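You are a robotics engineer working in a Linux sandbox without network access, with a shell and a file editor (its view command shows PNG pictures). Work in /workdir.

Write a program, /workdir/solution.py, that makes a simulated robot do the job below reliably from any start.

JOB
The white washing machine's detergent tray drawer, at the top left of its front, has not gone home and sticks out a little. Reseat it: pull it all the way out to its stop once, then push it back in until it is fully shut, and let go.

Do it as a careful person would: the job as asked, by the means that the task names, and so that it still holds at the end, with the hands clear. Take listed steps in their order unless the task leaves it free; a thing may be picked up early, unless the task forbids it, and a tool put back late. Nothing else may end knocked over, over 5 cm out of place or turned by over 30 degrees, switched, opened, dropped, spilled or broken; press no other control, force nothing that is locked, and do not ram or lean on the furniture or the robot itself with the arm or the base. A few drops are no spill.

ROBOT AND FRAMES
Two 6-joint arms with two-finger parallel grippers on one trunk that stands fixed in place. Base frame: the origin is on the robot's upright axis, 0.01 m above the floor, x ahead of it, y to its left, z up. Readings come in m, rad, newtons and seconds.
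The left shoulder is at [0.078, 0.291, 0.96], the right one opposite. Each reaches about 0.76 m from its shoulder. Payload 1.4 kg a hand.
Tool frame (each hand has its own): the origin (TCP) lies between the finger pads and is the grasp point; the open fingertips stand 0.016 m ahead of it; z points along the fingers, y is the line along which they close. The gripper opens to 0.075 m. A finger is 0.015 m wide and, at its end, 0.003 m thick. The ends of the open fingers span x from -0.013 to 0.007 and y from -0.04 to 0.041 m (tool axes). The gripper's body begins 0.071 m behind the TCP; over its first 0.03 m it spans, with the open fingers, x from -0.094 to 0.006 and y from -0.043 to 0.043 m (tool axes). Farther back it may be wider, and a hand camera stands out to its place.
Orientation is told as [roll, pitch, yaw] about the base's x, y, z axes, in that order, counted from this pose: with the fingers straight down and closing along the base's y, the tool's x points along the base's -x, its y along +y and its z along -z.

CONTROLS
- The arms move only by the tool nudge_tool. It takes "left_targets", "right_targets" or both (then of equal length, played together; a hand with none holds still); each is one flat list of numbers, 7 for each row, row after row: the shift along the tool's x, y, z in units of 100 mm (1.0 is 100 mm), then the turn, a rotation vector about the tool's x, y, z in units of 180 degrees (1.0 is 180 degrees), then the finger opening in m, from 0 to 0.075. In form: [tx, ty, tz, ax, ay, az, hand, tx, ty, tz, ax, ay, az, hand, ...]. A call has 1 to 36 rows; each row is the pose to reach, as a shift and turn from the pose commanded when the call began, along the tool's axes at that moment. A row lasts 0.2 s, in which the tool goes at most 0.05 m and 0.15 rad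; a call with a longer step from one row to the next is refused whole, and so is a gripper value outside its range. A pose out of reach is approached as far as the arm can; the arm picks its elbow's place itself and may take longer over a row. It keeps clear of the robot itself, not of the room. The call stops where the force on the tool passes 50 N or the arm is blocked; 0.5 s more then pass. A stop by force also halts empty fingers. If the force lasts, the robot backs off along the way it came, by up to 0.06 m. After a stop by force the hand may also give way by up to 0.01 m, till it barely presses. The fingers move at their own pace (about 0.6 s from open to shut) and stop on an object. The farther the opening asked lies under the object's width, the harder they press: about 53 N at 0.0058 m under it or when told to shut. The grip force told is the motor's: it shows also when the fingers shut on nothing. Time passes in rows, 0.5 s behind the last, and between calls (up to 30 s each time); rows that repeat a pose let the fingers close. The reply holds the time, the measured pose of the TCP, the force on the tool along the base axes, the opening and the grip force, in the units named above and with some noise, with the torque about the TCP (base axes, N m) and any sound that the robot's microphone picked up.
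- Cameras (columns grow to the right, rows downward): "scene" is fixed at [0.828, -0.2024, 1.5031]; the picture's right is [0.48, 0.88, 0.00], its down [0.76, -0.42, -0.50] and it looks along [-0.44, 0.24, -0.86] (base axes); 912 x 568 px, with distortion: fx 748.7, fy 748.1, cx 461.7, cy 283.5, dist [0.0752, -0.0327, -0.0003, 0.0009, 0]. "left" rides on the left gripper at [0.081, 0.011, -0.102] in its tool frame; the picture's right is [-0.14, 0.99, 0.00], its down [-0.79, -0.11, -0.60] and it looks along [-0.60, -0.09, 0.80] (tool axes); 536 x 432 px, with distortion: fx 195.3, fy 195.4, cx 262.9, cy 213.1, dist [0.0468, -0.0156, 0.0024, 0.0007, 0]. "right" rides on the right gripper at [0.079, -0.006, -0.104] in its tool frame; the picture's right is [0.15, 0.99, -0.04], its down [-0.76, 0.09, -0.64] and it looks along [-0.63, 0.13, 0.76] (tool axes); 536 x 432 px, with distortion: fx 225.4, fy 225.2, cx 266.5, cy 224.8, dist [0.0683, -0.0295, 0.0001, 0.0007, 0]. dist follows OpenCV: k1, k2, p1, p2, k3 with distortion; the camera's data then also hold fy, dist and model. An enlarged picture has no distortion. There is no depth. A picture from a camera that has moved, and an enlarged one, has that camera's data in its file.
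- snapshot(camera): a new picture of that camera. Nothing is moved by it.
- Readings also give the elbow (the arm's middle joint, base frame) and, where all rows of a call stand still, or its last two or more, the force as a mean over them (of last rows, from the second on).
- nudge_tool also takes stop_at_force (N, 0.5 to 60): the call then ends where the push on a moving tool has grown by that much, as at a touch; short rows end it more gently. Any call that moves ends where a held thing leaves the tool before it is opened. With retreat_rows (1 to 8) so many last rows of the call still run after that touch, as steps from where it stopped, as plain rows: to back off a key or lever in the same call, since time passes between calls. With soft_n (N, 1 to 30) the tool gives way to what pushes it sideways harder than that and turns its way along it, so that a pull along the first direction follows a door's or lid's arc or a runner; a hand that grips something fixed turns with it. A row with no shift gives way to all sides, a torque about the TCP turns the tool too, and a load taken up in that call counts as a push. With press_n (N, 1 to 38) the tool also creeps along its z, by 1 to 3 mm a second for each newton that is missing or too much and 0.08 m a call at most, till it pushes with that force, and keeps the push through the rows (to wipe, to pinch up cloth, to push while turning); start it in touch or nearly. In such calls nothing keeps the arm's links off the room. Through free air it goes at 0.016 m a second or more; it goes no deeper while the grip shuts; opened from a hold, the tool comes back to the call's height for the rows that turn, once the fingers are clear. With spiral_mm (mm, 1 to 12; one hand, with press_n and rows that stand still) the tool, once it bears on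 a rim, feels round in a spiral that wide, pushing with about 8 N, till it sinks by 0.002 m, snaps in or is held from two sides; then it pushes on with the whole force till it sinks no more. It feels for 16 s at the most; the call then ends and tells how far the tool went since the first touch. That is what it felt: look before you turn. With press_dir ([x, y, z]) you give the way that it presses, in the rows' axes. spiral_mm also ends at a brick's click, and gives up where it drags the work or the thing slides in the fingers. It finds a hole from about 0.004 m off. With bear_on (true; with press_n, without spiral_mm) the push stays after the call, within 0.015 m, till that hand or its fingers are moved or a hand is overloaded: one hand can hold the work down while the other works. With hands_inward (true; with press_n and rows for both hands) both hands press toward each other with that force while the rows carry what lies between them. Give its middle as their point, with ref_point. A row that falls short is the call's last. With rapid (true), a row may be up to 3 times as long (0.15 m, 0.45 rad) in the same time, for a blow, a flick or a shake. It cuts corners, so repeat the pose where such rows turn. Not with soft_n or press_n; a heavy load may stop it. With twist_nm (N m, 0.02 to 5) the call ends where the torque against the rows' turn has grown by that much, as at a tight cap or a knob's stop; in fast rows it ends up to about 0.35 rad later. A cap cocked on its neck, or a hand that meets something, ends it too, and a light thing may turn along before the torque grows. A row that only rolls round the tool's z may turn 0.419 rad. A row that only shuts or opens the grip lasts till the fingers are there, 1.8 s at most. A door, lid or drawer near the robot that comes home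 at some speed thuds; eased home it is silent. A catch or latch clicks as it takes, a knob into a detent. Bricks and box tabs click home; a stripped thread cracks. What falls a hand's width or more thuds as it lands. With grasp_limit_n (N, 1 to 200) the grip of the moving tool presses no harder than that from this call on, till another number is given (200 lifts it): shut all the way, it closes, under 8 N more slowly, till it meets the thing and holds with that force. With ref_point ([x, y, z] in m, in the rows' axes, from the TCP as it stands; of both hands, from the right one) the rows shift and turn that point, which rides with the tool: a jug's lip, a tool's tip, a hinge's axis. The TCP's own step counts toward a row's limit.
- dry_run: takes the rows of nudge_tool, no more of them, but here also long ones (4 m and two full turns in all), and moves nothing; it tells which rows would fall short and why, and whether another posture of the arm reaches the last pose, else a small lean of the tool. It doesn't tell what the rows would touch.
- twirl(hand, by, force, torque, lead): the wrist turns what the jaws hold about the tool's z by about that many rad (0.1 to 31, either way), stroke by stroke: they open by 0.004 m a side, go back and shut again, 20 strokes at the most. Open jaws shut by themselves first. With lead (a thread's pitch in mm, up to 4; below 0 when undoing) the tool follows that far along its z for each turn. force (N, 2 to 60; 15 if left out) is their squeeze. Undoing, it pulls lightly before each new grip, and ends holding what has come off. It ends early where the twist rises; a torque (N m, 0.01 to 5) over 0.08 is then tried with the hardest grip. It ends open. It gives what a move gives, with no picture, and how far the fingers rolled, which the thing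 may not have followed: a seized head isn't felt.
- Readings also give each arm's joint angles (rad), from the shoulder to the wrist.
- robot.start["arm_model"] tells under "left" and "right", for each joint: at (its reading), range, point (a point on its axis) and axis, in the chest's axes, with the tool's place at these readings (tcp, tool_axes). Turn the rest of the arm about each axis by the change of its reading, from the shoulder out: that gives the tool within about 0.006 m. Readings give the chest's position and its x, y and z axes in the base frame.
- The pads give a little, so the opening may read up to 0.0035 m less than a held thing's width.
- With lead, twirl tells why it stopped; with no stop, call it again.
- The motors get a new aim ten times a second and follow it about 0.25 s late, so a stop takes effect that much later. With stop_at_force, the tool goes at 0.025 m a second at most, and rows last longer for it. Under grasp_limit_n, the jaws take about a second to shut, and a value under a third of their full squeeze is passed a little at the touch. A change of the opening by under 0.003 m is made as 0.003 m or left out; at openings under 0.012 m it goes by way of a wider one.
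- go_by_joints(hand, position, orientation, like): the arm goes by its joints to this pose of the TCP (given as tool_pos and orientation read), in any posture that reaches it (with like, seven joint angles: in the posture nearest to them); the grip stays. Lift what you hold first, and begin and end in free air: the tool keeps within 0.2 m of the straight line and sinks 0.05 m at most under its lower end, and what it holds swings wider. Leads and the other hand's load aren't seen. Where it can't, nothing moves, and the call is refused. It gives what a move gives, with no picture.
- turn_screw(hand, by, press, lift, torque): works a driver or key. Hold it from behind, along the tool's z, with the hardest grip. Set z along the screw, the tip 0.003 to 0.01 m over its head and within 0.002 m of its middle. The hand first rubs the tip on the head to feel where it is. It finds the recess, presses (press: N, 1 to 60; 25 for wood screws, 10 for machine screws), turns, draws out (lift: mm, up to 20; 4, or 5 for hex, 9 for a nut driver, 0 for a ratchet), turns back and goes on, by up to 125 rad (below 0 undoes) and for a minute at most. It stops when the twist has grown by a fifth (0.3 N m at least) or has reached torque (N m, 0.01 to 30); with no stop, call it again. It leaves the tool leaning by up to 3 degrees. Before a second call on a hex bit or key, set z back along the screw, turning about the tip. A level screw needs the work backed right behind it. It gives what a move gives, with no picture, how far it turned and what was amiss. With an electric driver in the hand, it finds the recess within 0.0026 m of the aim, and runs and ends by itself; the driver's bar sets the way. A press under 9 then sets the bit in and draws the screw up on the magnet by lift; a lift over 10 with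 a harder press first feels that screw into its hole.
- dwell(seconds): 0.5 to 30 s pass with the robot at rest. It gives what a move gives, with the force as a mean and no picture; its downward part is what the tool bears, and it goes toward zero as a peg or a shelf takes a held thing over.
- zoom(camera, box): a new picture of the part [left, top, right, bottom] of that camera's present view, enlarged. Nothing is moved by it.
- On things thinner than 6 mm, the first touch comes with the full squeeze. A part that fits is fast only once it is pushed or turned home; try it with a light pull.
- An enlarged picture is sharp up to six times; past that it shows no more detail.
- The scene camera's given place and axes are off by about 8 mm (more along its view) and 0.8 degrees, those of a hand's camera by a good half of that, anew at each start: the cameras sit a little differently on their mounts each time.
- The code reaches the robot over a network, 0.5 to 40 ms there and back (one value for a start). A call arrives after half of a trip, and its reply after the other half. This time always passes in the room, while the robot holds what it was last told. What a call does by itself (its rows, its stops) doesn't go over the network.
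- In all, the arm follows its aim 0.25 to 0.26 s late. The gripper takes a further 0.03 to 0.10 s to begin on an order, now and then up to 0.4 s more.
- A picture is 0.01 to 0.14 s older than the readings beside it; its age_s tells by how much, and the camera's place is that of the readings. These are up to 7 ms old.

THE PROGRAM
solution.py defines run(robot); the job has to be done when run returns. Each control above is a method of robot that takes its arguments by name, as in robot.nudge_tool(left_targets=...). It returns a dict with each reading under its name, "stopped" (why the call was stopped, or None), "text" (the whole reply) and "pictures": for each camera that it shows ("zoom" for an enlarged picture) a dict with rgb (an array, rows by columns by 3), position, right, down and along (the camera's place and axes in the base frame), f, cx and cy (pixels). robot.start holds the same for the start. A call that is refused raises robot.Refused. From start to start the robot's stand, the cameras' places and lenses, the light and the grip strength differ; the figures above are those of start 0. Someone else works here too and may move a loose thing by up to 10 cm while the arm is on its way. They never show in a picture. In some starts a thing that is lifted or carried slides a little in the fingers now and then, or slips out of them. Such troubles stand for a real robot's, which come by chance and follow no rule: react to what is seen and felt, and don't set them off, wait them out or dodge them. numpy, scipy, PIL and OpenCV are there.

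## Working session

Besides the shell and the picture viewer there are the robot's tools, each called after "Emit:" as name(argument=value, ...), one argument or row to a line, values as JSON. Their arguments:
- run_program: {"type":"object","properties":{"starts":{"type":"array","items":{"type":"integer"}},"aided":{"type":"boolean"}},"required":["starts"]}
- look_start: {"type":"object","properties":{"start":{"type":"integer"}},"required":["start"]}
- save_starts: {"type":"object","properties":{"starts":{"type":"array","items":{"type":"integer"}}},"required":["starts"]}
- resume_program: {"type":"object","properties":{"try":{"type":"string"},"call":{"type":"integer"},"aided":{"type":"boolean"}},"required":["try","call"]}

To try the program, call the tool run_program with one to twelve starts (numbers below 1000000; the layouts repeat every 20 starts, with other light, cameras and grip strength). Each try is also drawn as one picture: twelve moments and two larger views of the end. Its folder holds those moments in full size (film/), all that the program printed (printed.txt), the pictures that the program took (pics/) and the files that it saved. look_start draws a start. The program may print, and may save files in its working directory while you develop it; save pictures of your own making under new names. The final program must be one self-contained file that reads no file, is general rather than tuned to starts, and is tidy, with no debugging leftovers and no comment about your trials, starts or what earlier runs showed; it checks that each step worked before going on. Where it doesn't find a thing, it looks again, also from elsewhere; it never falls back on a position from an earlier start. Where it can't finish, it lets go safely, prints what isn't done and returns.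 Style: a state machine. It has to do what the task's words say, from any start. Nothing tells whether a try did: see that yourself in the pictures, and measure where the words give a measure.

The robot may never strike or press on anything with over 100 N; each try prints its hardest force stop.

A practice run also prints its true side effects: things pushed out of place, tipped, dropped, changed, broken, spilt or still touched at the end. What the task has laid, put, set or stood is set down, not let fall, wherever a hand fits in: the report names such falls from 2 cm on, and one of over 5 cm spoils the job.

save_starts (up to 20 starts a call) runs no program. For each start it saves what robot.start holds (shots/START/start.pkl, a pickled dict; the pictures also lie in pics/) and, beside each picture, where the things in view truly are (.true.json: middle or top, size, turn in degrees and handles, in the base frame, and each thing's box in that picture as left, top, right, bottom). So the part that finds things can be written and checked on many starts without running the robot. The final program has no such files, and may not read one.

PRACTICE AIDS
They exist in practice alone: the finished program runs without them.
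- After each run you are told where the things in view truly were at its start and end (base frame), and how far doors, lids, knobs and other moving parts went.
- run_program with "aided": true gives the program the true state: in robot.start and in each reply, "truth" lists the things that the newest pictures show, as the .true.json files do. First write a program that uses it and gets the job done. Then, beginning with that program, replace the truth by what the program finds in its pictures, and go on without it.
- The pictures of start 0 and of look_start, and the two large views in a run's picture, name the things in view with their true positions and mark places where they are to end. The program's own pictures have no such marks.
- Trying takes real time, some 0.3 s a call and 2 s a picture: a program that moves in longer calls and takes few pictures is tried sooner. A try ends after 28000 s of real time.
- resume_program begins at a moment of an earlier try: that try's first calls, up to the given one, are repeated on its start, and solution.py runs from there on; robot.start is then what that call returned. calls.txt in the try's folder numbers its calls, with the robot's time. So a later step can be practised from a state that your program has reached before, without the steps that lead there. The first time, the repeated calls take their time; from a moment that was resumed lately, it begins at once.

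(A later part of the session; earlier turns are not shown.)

Emit:
run_program(
  starts=[412,413,414,415,416,417,418,419,420,421,422,423],
)

```text
start 412: the program ran to its end; ended at 133 s after 79 calls; force stops 0; side effects: none; picture: runs/028_start412/film.png
truly, at the start (base frame, m): detergent drawer middle [0.706, -0.073, 0.738], slid to 0.0192 (shut 0.0, open 0.144); dish brush middle [0.695, 0.292, 0.862], turned -153.0 degrees; steel mixing bowl middle [0.755, 0.075, 0.894], turned -174.0 degrees
truly, at the end (base frame, m): detergent drawer middle [0.721, -0.061, 0.738], slid to 0.0 (shut 0.0, open 0.144); steel mixing bowl middle [0.755, 0.075, 0.894], turned -174.0 degrees; dish brush middle [0.695, 0.292, 0.862], turned -153.0 degrees; sponge middle [0.966, -0.277, 0.859]
truly, parts that move: detergent drawer slides from 0 (shut) to 144 (open) mm: 19.2 at the start, -0 to 144.3 on the way, 0 at the end; right sink cupboard door turns from 0 (shut) to 88 (open) degrees: 0 at the start, 0 to 0 on the way, 0 at the end
The drawer met its stop after 0.132 m.
The drawer is home, 0.019 m deeper than it was found.
Done: the drawer was pulled out to its stop and is shut.

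start 413: the program ran to its end; ended at 133 s after 78 calls; force stops 0; side effects: none; picture: runs/028_start413/film.png
truly, at the start (base frame, m): detergent drawer middle [0.677, 0.006, 0.826], slid to 0.0211 (shut 0.0, open 0.158); dish brush middle [0.644, 0.412, 0.961], turned -133.0 degrees
truly, at the end (base frame, m): 
truly, parts that move: detergent drawer slides from 0 (shut) to 158 (open) mm: 21.1 at the start, 21.1 to 21.1 on the way, 21.1 at the end; washing machine programme dial turns from 0 (shut) to 300 (open) degrees: 0 at the start, 0 to 0 on the way, 0 at the end
The drawer met its stop after 0.143 m.
The drawer is home, 0.021 m deeper than it was found.
Done: the drawer was pulled out to its stop and is shut.

start 414: the program ran to its end; ended at 131 s after 79 calls; force stops 0; side effects: none; picture: runs/028_start414/film.png
truly, at the start (base frame, m): detergent drawer middle [0.655, 0.052, 0.836], slid to 0.0213 (shut 0.0, open 0.16); dish brush middle [0.573, 0.441, 0.973], turned -127.0 degrees
truly, at the end (base frame, m): detergent drawer middle [0.669, 0.067, 0.836], slid to 0.0 (shut 0.0, open 0.16); dish brush middle [0.573, 0.441, 0.973], turned -127.0 degrees; washing machine programme dial middle [0.814, -0.151, 0.842], turned to 0.0 degrees (shut 0.0, open 300.0); sponge middle [0.939, -0.098, 0.969]; steel mixing bowl middle [0.71, 0.269, 1.008], turned -151.0 degrees; washing machine power key middle [0.94, -0.258, 0.814], slid to -0.0 (shut 0.0, open 0.003)
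truly, parts that move: detergent drawer slides from 0 (shut) to 160 (open) mm: 21.3 at the start, -0 to 159.8 on the way, 0 at the end; washing machine programme dial turns from 0 (shut) to 300 (open) degrees: 0 at the start, 0 to 0 on the way, 0 at the end; washing machine power key slides from 0 (shut) to 3 (open) mm: -0 at the start, -0 to -0 on the way, -0 at the end
The drawer met its stop after 0.145 m.
The drawer is home, 0.020 m deeper than it was found.
Done: the drawer was pulled out to its stop and is shut.

start 415: the program ran to its end; ended at 133 s after 79 calls; force stops 0; side effects: none; picture: runs/028_start415/film.png
truly, at the start (base frame, m): detergent drawer middle [0.684, -0.036, 0.741], slid to 0.0193 (shut 0.0, open 0.145)
truly, at the end (base frame, m): detergent drawer middle [0.698, -0.023, 0.741], slid to 0.0 (shut 0.0, open 0.145); washing machine programme dial middle [0.823, -0.223, 0.746], turned to -0.0 degrees (shut 0.0, open 300.0); steel mixing bowl middle [0.728, 0.184, 0.897], turned -136.0 degrees; sponge middle [0.966, -0.111, 0.861]
truly, parts that move: detergent drawer slides from 0 (shut) to 145 (open) mm: 19.3 at the start, 0 to 144.5 on the way, 0 at the end; washing machine programme dial turns from 0 (shut) to 300 (open) degrees: -0 at the start, -0 to -0 on the way, -0 at the end; right sink cupboard door turns from 0 (shut) to 88 (open) degrees: 0 at the start, 0 to 0 on the way, 0 at the end
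The drawer met its stop after 0.134 m.
The drawer is home, 0.019 m deeper than it was found.
Done: the drawer was pulled out to its stop and is shut.

start 416: the program ran to its end; ended at 132 s after 80 calls; force stops 0; side effects: none; picture: runs/028_start416/film.png
truly, at the start (base frame, m): detergent drawer middle [0.694, -0.096, 0.739], slid to 0.0191 (shut 0.0, open 0.144)
truly, at the end (base frame, m): detergent drawer middle [0.709, -0.084, 0.739], slid to 0.0 (shut 0.0, open 0.144); washing machine programme dial middle [0.805, -0.299, 0.744], turned to -0.0 degrees (shut 0.0, open 300.0); sponge middle [0.919, -0.229, 0.858]; steel mixing bowl middle [0.8, 0.064, 0.893], turned 163.0 degrees; washing machine power key middle [0.901, -0.412, 0.719], slid to -0.0 (shut 0.0, open 0.003)
truly, parts that move: detergent drawer slides from 0 (shut) to 144 (open) mm: 19.1 at the start, -0 to 143.6 on the way, 0 at the end; washing machine programme dial turns from 0 (shut) to 300 (open) degrees: -0 at the start, -0 to -0 on the way, -0 at the end; washing machine power key slides from 0 (shut) to 3 (open) mm: -0 at the start, -0 to -0 on the way, -0 at the end; washing machine start key slides from 0 (shut) to 3 (open) mm: -0 at the start, -0 to -0 on the way, -0 at the end; right sink cupboard door turns from 0 (shut) to 88 (open) degrees: 0 at the start, 0 to 0 on the way, 0 at the end
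The drawer met its stop after 0.132 m.
The drawer is home, 0.019 m deeper than it was found.
Done: the drawer was pulled out to its stop and is shut.

start 417: the program ran to its end; ended at 142 s after 83 calls; force stops 0; side effects: none; picture: runs/028_start417/film.png
truly, at the start (base frame, m): detergent drawer middle [0.651, 0.015, 0.801], slid to 0.0207 (shut 0.0, open 0.155); dish brush middle [0.605, 0.382, 0.933], turned -114.0 degrees; sugar jar middle [0.79, 0.494, 0.964], turned -89.0 degrees; kitchen tap lever middle [0.726, 0.727, 0.989], turned to -0.0 degrees (shut 0.0, open 40.0); steel mixing bowl middle [0.724, 0.225, 0.967], turned -92.0 degrees
truly, at the end (base frame, m): detergent drawer middle [0.665, 0.03, 0.801], slid to 0.0 (shut 0.0, open 0.155); dish brush middle [0.605, 0.382, 0.933], turned -114.0 degrees; steel mixing bowl middle [0.724, 0.225, 0.967], turned -92.0 degrees; kitchen tap lever middle [0.726, 0.727, 0.989], turned to -0.0 degrees (shut 0.0, open 40.0)
truly, parts that move: detergent drawer slides from 0 (shut) to 155 (open) mm: 20.7 at the start, -0 to 154.9 on the way, 0 at the end; kitchen tap lever turns from 0 (shut) to 40 (open) degrees: -0 at the start, -0 to -0 on the way, -0 at the end; washing machine programme dial turns from 0 (shut) to 300 (open) degrees: 0 at the start, 0 to 0 on the way, 0 at the end
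The drawer met its stop after 0.141 m.
The drawer is home, 0.021 m deeper than it was found.
Done: the drawer was pulled out to its stop and is shut.

start 418: the program ran to its end; ended at 129 s after 75 calls; force stops 0; side effects: none; picture: runs/028_start418/film.png
truly, at the start (base frame, m): detergent drawer middle [0.649, 0.046, 0.802], slid to 0.0209 (shut 0.0, open 0.156); dish brush middle [0.638, 0.485, 0.936], turned -128.0 degrees
truly, at the end (base frame, m): detergent drawer middle [0.663, 0.061, 0.802], slid to 0.0001 (shut 0.0, open 0.156); washing machine programme dial middle [0.803, -0.153, 0.808], turned to 0.0 degrees (shut 0.0, open 300.0); dish brush middle [0.638, 0.485, 0.936], turned -128.0 degrees; steel mixing bowl middle [0.69, 0.205, 0.971], turned -161.0 degrees
truly, parts that move: detergent drawer slides from 0 (shut) to 156 (open) mm: 20.9 at the start, -0 to 156.4 on the way, 0.1 at the end; washing machine programme dial turns from 0 (shut) to 300 (open) degrees: 0 at the start, 0 to 0 on the way, 0 at the end
The drawer met its stop after 0.142 m.
The drawer is home, 0.021 m deeper than it was found.
Done: the drawer was pulled out to its stop and is shut.

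start 419: the program ran to its end; ended at 137 s after 83 calls; force stops 0; side effects: none; picture: runs/028_start419/film.png
truly, at the start (base frame, m): detergent drawer middle [0.7, -0.013, 0.744], slid to 0.0193 (shut 0.0, open 0.145); steel mixing bowl middle [0.72, 0.142, 0.9], turned -127.0 degrees; dish brush middle [0.724, 0.418, 0.868], turned -128.0 degrees
truly, at the end (base frame, m): detergent drawer middle [0.713, 0.001, 0.744], slid to 0.0 (shut 0.0, open 0.145); steel mixing bowl middle [0.72, 0.142, 0.9], turned -127.0 degrees; dish brush middle [0.724, 0.418, 0.868], turned -128.0 degrees
truly, parts that move: detergent drawer slides from 0 (shut) to 145 (open) mm: 19.3 at the start, -0 to 145 on the way, 0 at the end; right sink cupboard door turns from 0 (shut) to 88 (open) degrees: 0 at the start, 0 to 0 on the way, 0 at the end
The drawer met its stop after 0.133 m.
The drawer is home, 0.019 m deeper than it was found.
Done: the drawer was pulled out to its stop and is shut.

start 420: the program ran to its end; ended at 132 s after 77 calls; force stops 0; side effects: none; picture: runs/028_start420/film.png
truly, at the start (base frame, m): detergent drawer middle [0.713, 0.022, 0.827], slid to 0.0216 (shut 0.0, open 0.162); steel mixing bowl middle [0.717, 0.213, 1.001], turned -143.0 degrees
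truly, at the end (base frame, m): detergent drawer middle [0.728, 0.038, 0.827], slid to 0.0 (shut 0.0, open 0.162); steel mixing bowl middle [0.717, 0.213, 1.001], turned -143.0 degrees
truly, parts that move: detergent drawer slides from 0 (shut) to 162 (open) mm: 21.6 at the start, -0 to 161.7 on the way, 0 at the end; washing machine programme dial turns from 0 (shut) to 300 (open) degrees: 0 at the start, 0 to 0 on the way, 0 at the end
The drawer met its stop after 0.144 m.
The drawer is home, 0.021 m deeper than it was found.
Done: the drawer was pulled out to its stop and is shut.

start 421: the program ran to its end; ended at 138 s after 85 calls; force stops 1, the hardest at 50 N; side effects: none; picture: runs/028_start421/film.png
truly, at the start (base frame, m): detergent drawer middle [0.714, -0.064, 0.733], slid to 0.019 (shut 0.0, open 0.143)
truly, at the end (base frame, m): detergent drawer middle [0.728, -0.051, 0.733], slid to 0.0001 (shut 0.0, open 0.143); washing machine programme dial middle [0.848, -0.25, 0.738], turned to -0.0 degrees (shut 0.0, open 300.0); steel mixing bowl middle [0.787, 0.121, 0.886], turned -128.0 degrees; sponge middle [0.969, -0.214, 0.851]; washing machine power key middle [0.957, -0.35, 0.713], slid to -0.0 (shut 0.0, open 0.003)
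truly, parts that move: detergent drawer slides from 0 (shut) to 143 (open) mm: 19 at the start, -0 to 142.6 on the way, 0.1 at the end; washing machine programme dial turns from 0 (shut) to 300 (open) degrees: -0 at the start, -0 to -0 on the way, -0 at the end; washing machine power key slides from 0 (shut) to 3 (open) mm: -0 at the start, -0 to -0 on the way, -0 at the end; washing machine start key slides from 0 (shut) to 3 (open) mm: -0 at the start, -0 to -0 on the way, -0 at the end; right sink cupboard door turns from 0 (shut) to 88 (open) degrees: 0 at the start, 0 to 0 on the way, 0 at the end
The drawer met its stop after 0.131 m.
The drawer is home, 0.018 m deeper than it was found.
Done: the drawer was pulled out to its stop and is shut.

start 422: the program ran to its end; ended at 192 s after 147 calls; force stops 0; side effects: none; picture: runs/028_start422/film.png
truly, at the start (base frame, m): detergent drawer middle [0.57, 0.067, 0.823], slid to 0.0212 (shut 0.0, open 0.159); dish brush middle [0.568, 0.51, 0.959], turned -123.0 degrees; steel mixing bowl middle [0.58, 0.26, 0.994], turned -106.0 degrees
truly, at the end (base frame, m): detergent drawer middle [0.586, 0.081, 0.823], slid to 0.0001 (shut 0.0, open 0.159); dish brush middle [0.568, 0.51, 0.959], turned -123.0 degrees; washing machine programme dial middle [0.71, -0.147, 0.829], turned to 0.0 degrees (shut 0.0, open 300.0); steel mixing bowl middle [0.58, 0.26, 0.994], turned -106.0 degrees
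truly, parts that move: detergent drawer slides from 0 (shut) to 159 (open) mm: 21.2 at the start, 0 to 158.9 on the way, 0.1 at the end; washing machine programme dial turns from 0 (shut) to 300 (open) degrees: 0 at the start, 0 to 0 on the way, 0 at the end
The drawer is home, 0.022 m deeper than it was found.
Done: the drawer was pulled out to its stop and is shut.

start 423: the program ran to its end; ended at 124 s after 74 calls; force stops 0; side effects: none; picture: runs/028_start423/film.png
truly, at the start (base frame, m): detergent drawer middle [0.714, -0.006, 0.727], slid to 0.0188 (shut 0.0, open 0.141); dish brush middle [0.645, 0.335, 0.848], turned -148.0 degrees; kitchen tap lever middle [0.731, 0.647, 0.899], turned to 0.0 degrees (shut 0.0, open 40.0); kitchen tap spout middle [0.643, 0.65, 1.128], turned to 0.0 degrees (shut 0.0, open 60.0); sugar jar middle [0.801, 0.438, 0.876], turned -32.0 degrees
truly, at the end (base frame, m): detergent drawer middle [0.726, 0.008, 0.727], slid to 0.0001 (shut 0.0, open 0.141); dish brush middle [0.645, 0.335, 0.848], turned -148.0 degrees; sponge middle [0.964, -0.078, 0.845]; kitchen tap lever middle [0.731, 0.647, 0.899], turned to 0.0 degrees (shut 0.0, open 40.0); kitchen tap spout middle [0.643, 0.65, 1.128], turned to 0.0 degrees (shut 0.0, open 60.0); steel mixing bowl middle [0.759, 0.228, 0.879], turned -102.0 degrees
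truly, parts that move: detergent drawer slides from 0 (shut) to 141 (open) mm: 18.8 at the start, -0 to 141.3 on the way, 0.1 at the end; kitchen tap lever turns from 0 (shut) to 40 (open) degrees: 0 at the start, 0 to 0 on the way, 0 at the end; kitchen tap spout turns from 0 (shut) to 60 (open) degrees: 0 at the start, 0 to 0 on the way, 0 at the end; washing machine programme dial turns from 0 (shut) to 300 (open) degrees: -0 at the start, -0 to -0 on the way, -0 at the end; right sink cupboard door turns from 0 (shut) to 88 (open) degrees: 0 at the start, 0 to 0 on the way, 0 at the end
The drawer met its stop after 0.130 m.
The drawer is home, 0.018 m deeper than it was found.
Done: the drawer was pulled out to its stop and is shut.
```

View /workdir/runs/028_start422/film.png

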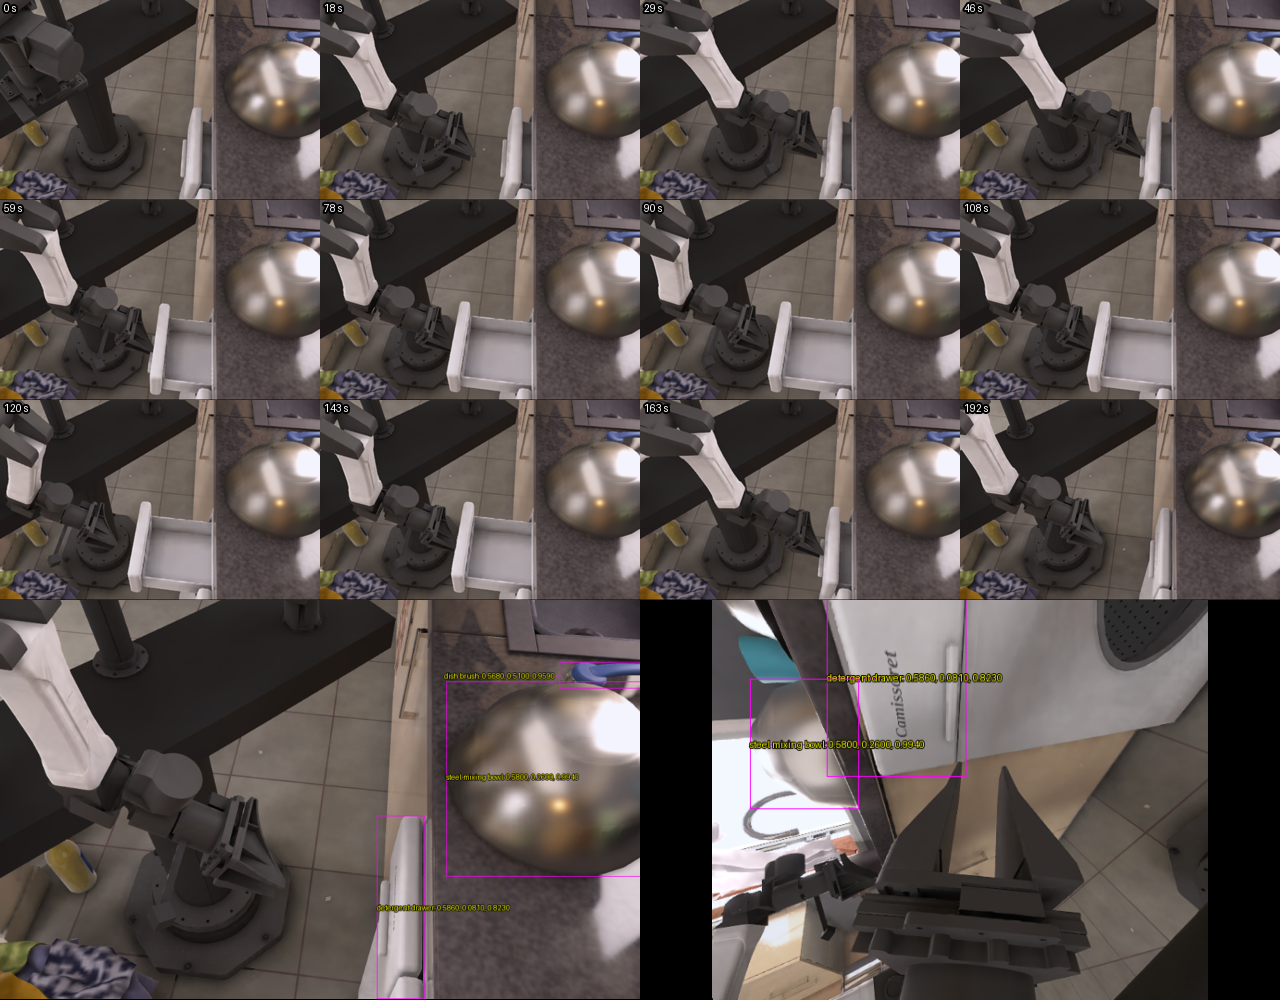

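View /workdir/runs/028_start413/film.png

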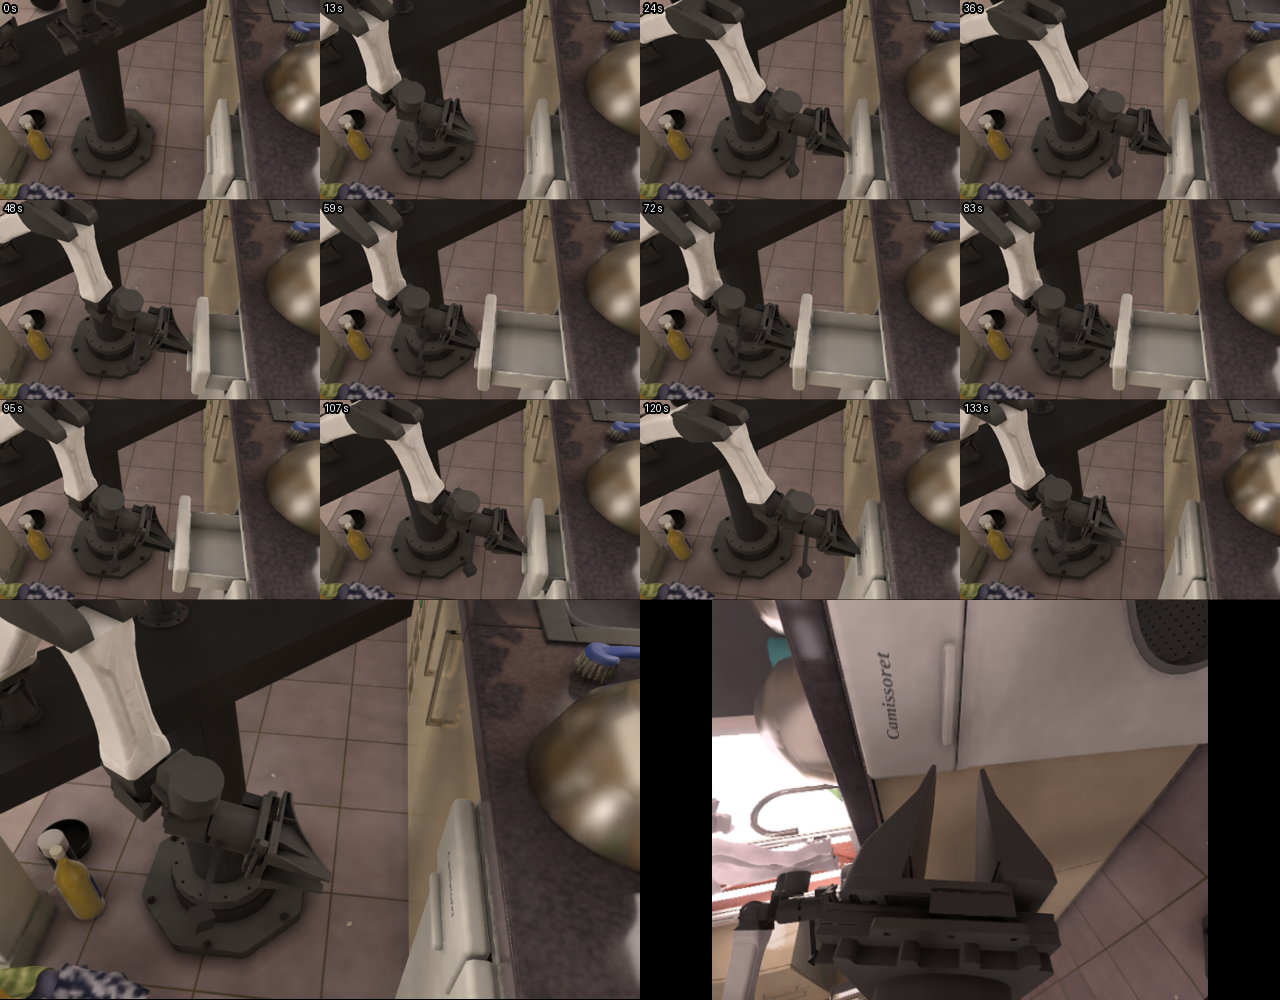

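```bash
cd /workdir && cat runs/028_start422/calls.txt | awk '{printf "%s:%s:%s  ", $1,$2,$4} END {print ""}'; cat devlog.py
```

```text
1:4.8:nudge_tool  2:4.8:snapshot  3:7.2:nudge_tool  4:7.2:snapshot  5:7.5:zoom  6:7.6:zoom  7:12.1:nudge_tool  8:12.2:snapshot  9:12.5:zoom  10:14.9:nudge_tool  11:14.9:snapshot  12:16.4:nudge_tool  13:16.4:snapshot  14:16.5:zoom  15:17.9:nudge_tool  16:17.9:snapshot  17:18.0:zoom  18:19.4:nudge_tool  19:19.4:snapshot  20:21.5:nudge_tool  21:21.5:snapshot  22:22.9:nudge_tool  23:23.0:snapshot  24:24.4:nudge_tool  25:24.4:snapshot  26:25.8:nudge_tool  27:25.9:snapshot  28:27.3:nudge_tool  29:27.3:snapshot  30:28.5:nudge_tool  31:28.5:snapshot  32:29.7:nudge_tool  33:29.8:snapshot  34:31.0:nudge_tool  35:31.0:snapshot  36:32.2:nudge_tool  37:32.3:snapshot  38:33.5:nudge_tool  39:33.5:snapshot  40:34.7:nudge_tool  41:35.9:nudge_tool  42:37.8:nudge_tool  43:39.8:nudge_tool  44:41.7:nudge_tool  45:43.6:nudge_tool  46:45.6:nudge_tool  47:47.5:nudge_tool  48:53.5:nudge_tool  49:59.4:nudge_tool  50:65.6:nudge_tool  51:68.4:nudge_tool  52:70.3:nudge_tool  53:72.3:nudge_tool  54:74.2:nudge_tool  55:76.2:nudge_tool  56:78.1:nudge_tool  57:79.6:nudge_tool  58:81.7:nudge_tool  59:82.9:nudge_tool  60:82.9:snapshot  61:84.3:nudge_tool  62:84.3:snapshot  63:85.7:nudge_tool  64:85.8:snapshot  65:87.2:nudge_tool  66:87.2:snapshot  67:88.6:nudge_tool  68:88.7:snapshot  69:90.1:nudge_tool  70:90.1:snapshot  71:91.3:nudge_tool  72:91.3:snapshot  73:92.8:nudge_tool  74:92.8:snapshot  75:94.0:nudge_tool  76:94.0:snapshot  77:95.3:nudge_tool  78:95.3:snapshot  79:96.5:nudge_tool  80:96.5:snapshot  81:97.7:nudge_tool  82:97.7:snapshot  83:98.9:nudge_tool  84:100.1:nudge_tool  85:102.0:nudge_tool  86:104.0:nudge_tool  87:105.9:nudge_tool  88:108.0:nudge_tool  89:110.0:nudge_tool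  90:112.0:nudge_tool  91:113.9:nudge_tool  92:115.8:nudge_tool  93:116.9:nudge_tool  94:119.0:nudge_tool  95:120.2:nudge_tool  96:120.2:snapshot  97:121.6:nudge_tool  98:121.6:snapshot  99:123.0:nudge_tool  100:123.1:snapshot  101:124.5:nudge_tool  102:124.5:snapshot  103:125.9:nudge_tool  104:126.0:snapshot  105:127.4:nudge_tool  106:127.4:snapshot  107:128.6:nudge_tool  108:128.6:snapshot  109:129.9:nudge_tool  110:129.9:snapshot  111:131.1:nudge_tool  112:131.1:snapshot  113:132.3:nudge_tool  114:132.4:snapshot  115:133.6:nudge_tool  116:133.6:snapshot  117:134.8:nudge_tool  118:134.9:snapshot  119:136.1:nudge_tool  120:136.1:snapshot  121:137.3:nudge_tool  122:138.7:nudge_tool  123:140.6:nudge_tool  124:142.6:nudge_tool  125:144.5:nudge_tool  126:150.5:nudge_tool  127:156.6:nudge_tool  128:162.6:nudge_tool  129:167.0:nudge_tool  130:169.0:nudge_tool  131:170.9:nudge_tool  132:172.9:nudge_tool  133:174.6:nudge_tool  134:176.3:nudge_tool  135:177.9:nudge_tool  136:179.1:nudge_tool  137:180.2:nudge_tool  138:181.3:nudge_tool  139:182.5:nudge_tool  140:183.6:nudge_tool  141:183.7:snapshot  142:185.1:nudge_tool  143:186.2:nudge_tool  144:188.3:nudge_tool  145:189.5:nudge_tool  146:189.5:snapshot  147:191.7:nudge_tool  


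# ---- development logging ----
def _wrap():
    import pickle
    np.set_printoptions(precision=1, suppress=True, linewidth=200)
    L = open('dev.txt', 'w'); job = {}; pics = []
    def out(*a): print(*a, file=L, flush=True)
    for st in State:
        n = st.name.lower()
        if hasattr(Reseat, n):
            def mk(f, n):
                def g(self):
                    job['j'] = self; out('==', n); r = f(self); d = self.drawer
                    if n in ('search', 'survey') and d is not None:
                        out('  L %.1f head %.1f' % (d.print_length*1e3, np.degrees(d.heading)), 'mid', d.middle*1e3, 'ridge', d.ridge*1e3, 'tips', 1, self.fingertips*1e3,
                            'att', None if self.grip_axes is None else np.degrees(np.arcsin((d.room@self.grip_axes)[1:,2])))
                    return r
                return g
            setattr(Reseat, n, mk(getattr(Reseat, n), n))
    sh, rd = Arm.shift, Arm.read
    def read(self, reply): self.reply = reply; rd(self, reply)
    def shift(self, way=(0,0,0), **kw):
        sh(self, way, **kw); j = job['j']; d = j.drawer; r = self.reply
        F = d.level.T if d is not None else np.eye(3); o = j.found_at if j.found_at is not None else np.zeros(3)
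        now = [x['now'] for x in r.get('truth', []) if 'drawer' in x['name']]
        out('  t' if self.side == 'right' else '  LEFT t', r['t'], 'cmd', F@np.array(way)*1e3, 'pos', F@(self.tcp-o)*1e3, 'F', F@self.force, 'gap %.1f' % (self.gap*1e3), *now, (self.stopped or '')[31:66], 'SHORT '+r['text'][r['text'].find('out of reach'):][:160] if self.fell_short else '', r.get('heard', ''))
    Arm.shift, Arm.read = shift, read
    lk = Reseat.look
    def look(self):
        r = lk(self); out('     look', r, 'tip', self.tip_to_front(TIP_OVER_RIDGE)*1e3, 'drawn %.1f' % (self.drawn()*1e3)); return r
    Reseat.look = look
    vi = View.__init__
    def init(self, *a):
        vi(self, *a)
        pics.append(0)
        if len(pics) < 26:
            with open('views.pkl', 'ab') as f: pickle.dump(a, f)
    View.__init__ = init
_wrap()
```

```bash
cd /workdir && cat main.py devlog.py > solution.py && md5sum main.py runs/028_start422/solution.py
```

```text
0399eadea3193535c0874b25abc244a5  main.py
0399eadea3193535c0874b25abc244a5  runs/028_start422/solution.py
```

Emit:
run_program(
  starts=[422,400,403,407,421],
  aided=true,
)

```text
start 422: the program ran to its end; ended at 140 s after 85 calls; force stops 0; side effects: none; picture: runs/029_start422/film.png
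truly, at the start (base frame, m): detergent drawer middle [0.57, 0.067, 0.823], slid to 0.0212 (shut 0.0, open 0.159); dish brush middle [0.568, 0.51, 0.959], turned -123.0 degrees; steel mixing bowl middle [0.58, 0.26, 0.994], turned -106.0 degrees
truly, at the end (base frame, m): detergent drawer middle [0.586, 0.081, 0.823], slid to 0.0001 (shut 0.0, open 0.159); dish brush middle [0.568, 0.51, 0.959], turned -123.0 degrees; washing machine programme dial middle [0.71, -0.147, 0.829], turned to 0.0 degrees (shut 0.0, open 300.0); steel mixing bowl middle [0.58, 0.26, 0.994], turned -106.0 degrees
truly, parts that move: detergent drawer slides from 0 (shut) to 159 (open) mm: 21.2 at the start, 0 to 158.9 on the way, 0.1 at the end; washing machine programme dial turns from 0 (shut) to 300 (open) degrees: 0 at the start, 0 to 0 on the way, 0 at the end
The drawer met its stop after 0.144 m.
The drawer is home, 0.022 m deeper than it was found.
Done: the drawer was pulled out to its stop and is shut.

start 400: the program ran to its end; ended at 132 s after 76 calls; force stops 1, the hardest at 50 N; side effects: none; picture: runs/029_start400/film.png
truly, at the start (base frame, m): detergent drawer middle [0.713, 0.022, 0.827], slid to 0.0216 (shut 0.0, open 0.162); steel mixing bowl middle [0.717, 0.213, 1.001], turned -143.0 degrees
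truly, at the end (base frame, m): detergent drawer middle [0.728, 0.038, 0.827], slid to 0.0001 (shut 0.0, open 0.162); steel mixing bowl middle [0.717, 0.213, 1.001], turned -143.0 degrees
truly, parts that move: detergent drawer slides from 0 (shut) to 162 (open) mm: 21.6 at the start, -0 to 161.7 on the way, 0.1 at the end
The drawer met its stop after 0.147 m.
The drawer is home, 0.021 m deeper than it was found.
Done: the drawer was pulled out to its stop and is shut.

start 403: the program ran to its end; ended at 129 s after 80 calls; force stops 0; side effects: none; picture: runs/029_start403/film.png
truly, at the start (base frame, m): detergent drawer middle [0.714, -0.006, 0.727], slid to 0.0188 (shut 0.0, open 0.141); dish brush middle [0.645, 0.335, 0.848], turned -148.0 degrees; steel mixing bowl middle [0.759, 0.228, 0.879], turned -102.0 degrees; right sink cupboard door middle [0.48, 0.233, 0.441], turned to 0.0 degrees (shut 0.0, open 88.0)
truly, at the end (base frame, m): detergent drawer middle [0.726, 0.008, 0.727], slid to 0.0 (shut 0.0, open 0.141); dish brush middle [0.645, 0.335, 0.848], turned -148.0 degrees; steel mixing bowl middle [0.759, 0.228, 0.879], turned -102.0 degrees; right sink cupboard door middle [0.48, 0.233, 0.441], turned to 0.0 degrees (shut 0.0, open 88.0)
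truly, parts that move: detergent drawer slides from 0 (shut) to 141 (open) mm: 18.8 at the start, -0 to 141.3 on the way, 0 at the end; right sink cupboard door turns from 0 (shut) to 88 (open) degrees: 0 at the start, 0 to 0 on the way, 0 at the end; washing machine programme dial turns from 0 (shut) to 300 (open) degrees: -0 at the start, -0 to -0 on the way, -0 at the end
The drawer met its stop after 0.130 m.
The drawer is home, 0.018 m deeper than it was found.
Done: the drawer was pulled out to its stop and is shut.

start 407: the program ran to its end; ended at 120 s after 69 calls; force stops 0; side effects: none; picture: runs/029_start407/film.png
truly, at the start (base frame, m): detergent drawer middle [0.752, -0.003, 0.735], slid to 0.0191 (shut 0.0, open 0.143); dish brush middle [0.698, 0.345, 0.857], turned -152.0 degrees; steel mixing bowl middle [0.792, 0.174, 0.889], turned -94.0 degrees
truly, at the end (base frame, m): detergent drawer middle [0.765, 0.012, 0.735], slid to 0.0 (shut 0.0, open 0.143); dish brush middle [0.698, 0.345, 0.857], turned -152.0 degrees; sponge middle [0.991, -0.081, 0.854]; steel mixing bowl middle [0.792, 0.174, 0.889], turned -94.0 degrees
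truly, parts that move: detergent drawer slides from 0 (shut) to 143 (open) mm: 19.1 at the start, -0 to 142.9 on the way, 0 at the end; washing machine programme dial turns from 0 (shut) to 300 (open) degrees: -0 at the start, -0 to -0 on the way, -0 at the end; right sink cupboard door turns from 0 (shut) to 88 (open) degrees: 0 at the start, 0 to 0 on the way, 0 at the end
The drawer met its stop after 0.129 m.
The drawer is home, 0.018 m deeper than it was found.
Done: the drawer was pulled out to its stop and is shut.

start 421: the program ran to its end; ended at 136 s after 82 calls; force stops 0; side effects: none; picture: runs/029_start421/film.png
truly, at the start (base frame, m): detergent drawer middle [0.714, -0.064, 0.733], slid to 0.019 (shut 0.0, open 0.143)
truly, at the end (base frame, m): detergent drawer middle [0.728, -0.051, 0.733], slid to 0.0 (shut 0.0, open 0.143); washing machine programme dial middle [0.848, -0.25, 0.738], turned to -0.0 degrees (shut 0.0, open 300.0); steel mixing bowl middle [0.787, 0.121, 0.886], turned -128.0 degrees; sponge middle [0.969, -0.214, 0.851]; washing machine power key middle [0.957, -0.35, 0.713], slid to -0.0 (shut 0.0, open 0.003)
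truly, parts that move: detergent drawer slides from 0 (shut) to 143 (open) mm: 19 at the start, 0 to 142.6 on the way, 0 at the end; washing machine programme dial turns from 0 (shut) to 300 (open) degrees: -0 at the start, -0 to -0 on the way, -0 at the end; washing machine power key slides from 0 (shut) to 3 (open) mm: -0 at the start, -0 to -0 on the way, -0 at the end; washing machine start key slides from 0 (shut) to 3 (open) mm: -0 at the start, -0 to -0 on the way, -0 at the end; right sink cupboard door turns from 0 (shut) to 88 (open) degrees: 0 at the start, 0 to 0 on the way, 0 at the end
The drawer met its stop after 0.132 m.
The drawer is home, 0.018 m deeper than it was found.
Done: the drawer was pulled out to its stop and is shut.
```

```bash
cd /workdir && cp main.py solution.py && md5sum main.py solution.py runs/028_start422/solution.py; sed -n '/== grip/,/== push/p' runs/029_start422/dev.txt | cut -c1-170; echo ......; sed -n '/== push/,/== release/p' runs/029_start400/dev.txt | cut -c1-190 | tail -16
```

```text
0399eadea3193535c0874b25abc244a5  main.py
0399eadea3193535c0874b25abc244a5  solution.py
0399eadea3193535c0874b25abc244a5  runs/028_start422/solution.py
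== grip
  t 35.3 cmd [ 2. -0.  0.] pos [ -9.7  14.  -58.8] F [-6.1  0.1  3.1] gap 19.6 0.0182   
  t 36.5 cmd [ 1. -0.  0.] pos [ -7.6  13.7 -57.8] F [-6.1  0.1  3.4] gap 15.8 0.017   
== pull
  t 38.6 cmd [-3.  0.  0.] pos [ -7.7  13.9 -57.8] F [-1.1 -0.4  2.5] gap 15.8 0.0169   
  t 40.8 cmd [-3.  0.  0.] pos [ -8.3  14.1 -57.5] F [ 4.8 -2.2  0.1] gap 15.8 0.0175   
  t 42.7 cmd [-3.  0.  0.] pos [ -9.8  14.  -57.6] F [ 3.3 -1.2  0.5] gap 15.8 0.0188   
  t 44.7 cmd [-3.  0.  0.] pos [-12.7  13.9 -57.7] F [ 5.2 -0.2 -0.2] gap 15.7 0.0214   
  t 46.6 cmd [-3.  0.  0.] pos [-15.   14.1 -57.9] F [ 6.4 -1.2  0.7] gap 15.7 0.0237   
  t 48.5 cmd [-3.  0.  0.] pos [-17.9  14.1 -57.6] F [ 4.9 -0.8 -0.9] gap 15.7 0.0266   
  t 54.5 cmd [-40.   0.   0.] pos [-59.4  14.6 -58.2] F [ 3.7 -0.1  0.1] gap 15.7 0.0677   
  t 60.5 cmd [-40.   0.   0.] pos [-98.5  14.9 -58.3] F [3.4 0.  0.6] gap 15.5 0.1065   
  t 66.4 cmd [-40.   0.   0.] pos [-138.3   15.1  -58.6] F [4.  0.3 0.9] gap 15.5 0.1457   
  t 69.3 cmd [-40.   0.   0.] pos [-151.8   15.9  -58.4] F [-1.2  0.6 -0.1] gap 15.5 0.1589  the force on the tool changed by a  
  t 71.3 cmd [-3.  0.  0.] pos [-151.9   16.1  -58.4] F [ 2.8 -1.5 -0.9] gap 15.5 0.1589   
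  t 73.2 cmd [-3.  0.  0.] pos [-151.8   15.5  -58.7] F [ 6.7 -0.   0.4] gap 15.5 0.1589   
  t 75.4 cmd [-3.  0.  0.] pos [-153.3   16.3  -59.3] F [ 9.7 -1.1  0.7] gap 15.5 0.1589   
  t 77.3 cmd [-3.  0.  0.] pos [-154.4   16.1  -59.7] F [13.1 -3.  -1.6] gap 15.3 0.1589   
== push
......
  t 85.7 cmd [ 3. -0.  0.] pos [-156.3    0.7  -60.1] F [-4.6  3.3  1.7] gap 14.9 0.16   
  t 87.6 cmd [ 3. -0.  0.] pos [-153.4    0.3  -60.3] F [-5.9  3.5  2.1] gap 14.9 0.157   
  t 93.7 cmd [40. -0.  0.] pos [-113.    -0.7  -59.8] F [-5.6  2.   2.8] gap 14.9 0.1167   
  t 99.6 cmd [40. -0.  0.] pos [-73.9  -1.7 -59.3] F [-6.6  2.4  2.2] gap 14.9 0.0776   
  t 105.5 cmd [40. -0.  0.] pos [-32.5  -2.7 -59.1] F [-6.8  3.5  1.5] gap 14.7 0.0363   
  t 111.0 cmd [40. -0.  0.] pos [  2.1  -4.3 -58.4] F [ 0.8 -0.3  0.1] gap 14.6 0.0015  the force on the tool changed by a  
  t 113.1 cmd [ 3. -0.  0.] pos [  2.7  -3.6 -58.6] F [-6.9  1.5  2.8] gap 14.6 0.0015   
  t 115.0 cmd [ 3. -0.  0.] pos [  3.1  -3.6 -58.8] F [-10.8   4.1   4. ] gap 14.6 0.0015   
  t 116.9 cmd [3. 0. 0.] pos [  4.7  -3.8 -59.1] F [-17.    6.4   5.7] gap 14.7 -0.0   
  t 118.6 cmd [2.3 0.  0. ] pos [  5.1  -3.9 -59.5] F [-24.2  10.5   8. ] gap 14.7 -0.0   
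  t 120.2 cmd [ 1.4 -0.   0. ] pos [  5.3  -4.  -59.6] F [-27.9  11.    9.4] gap 14.6 -0.0   
  t 121.5 cmd [1.1 0.  0. ] pos [  5.5  -3.8 -59.7] F [-30.9  14.    9.5] gap 14.6 -0.0   
  t 122.8 cmd [1. 0. 0.] pos [  5.7  -3.8 -59.9] F [-34.4  14.3  11.9] gap 14.7 -0.0   
  t 123.7 cmd [1. 0. 0.] pos [  4.6  -3.7 -58.3] F [-2.5  2.3  0.6] gap 14.5 0.0 the force on the tool passed its li  
     look True tip [ 1.2 -0.2  4.7] drawn -22.0
== release
```

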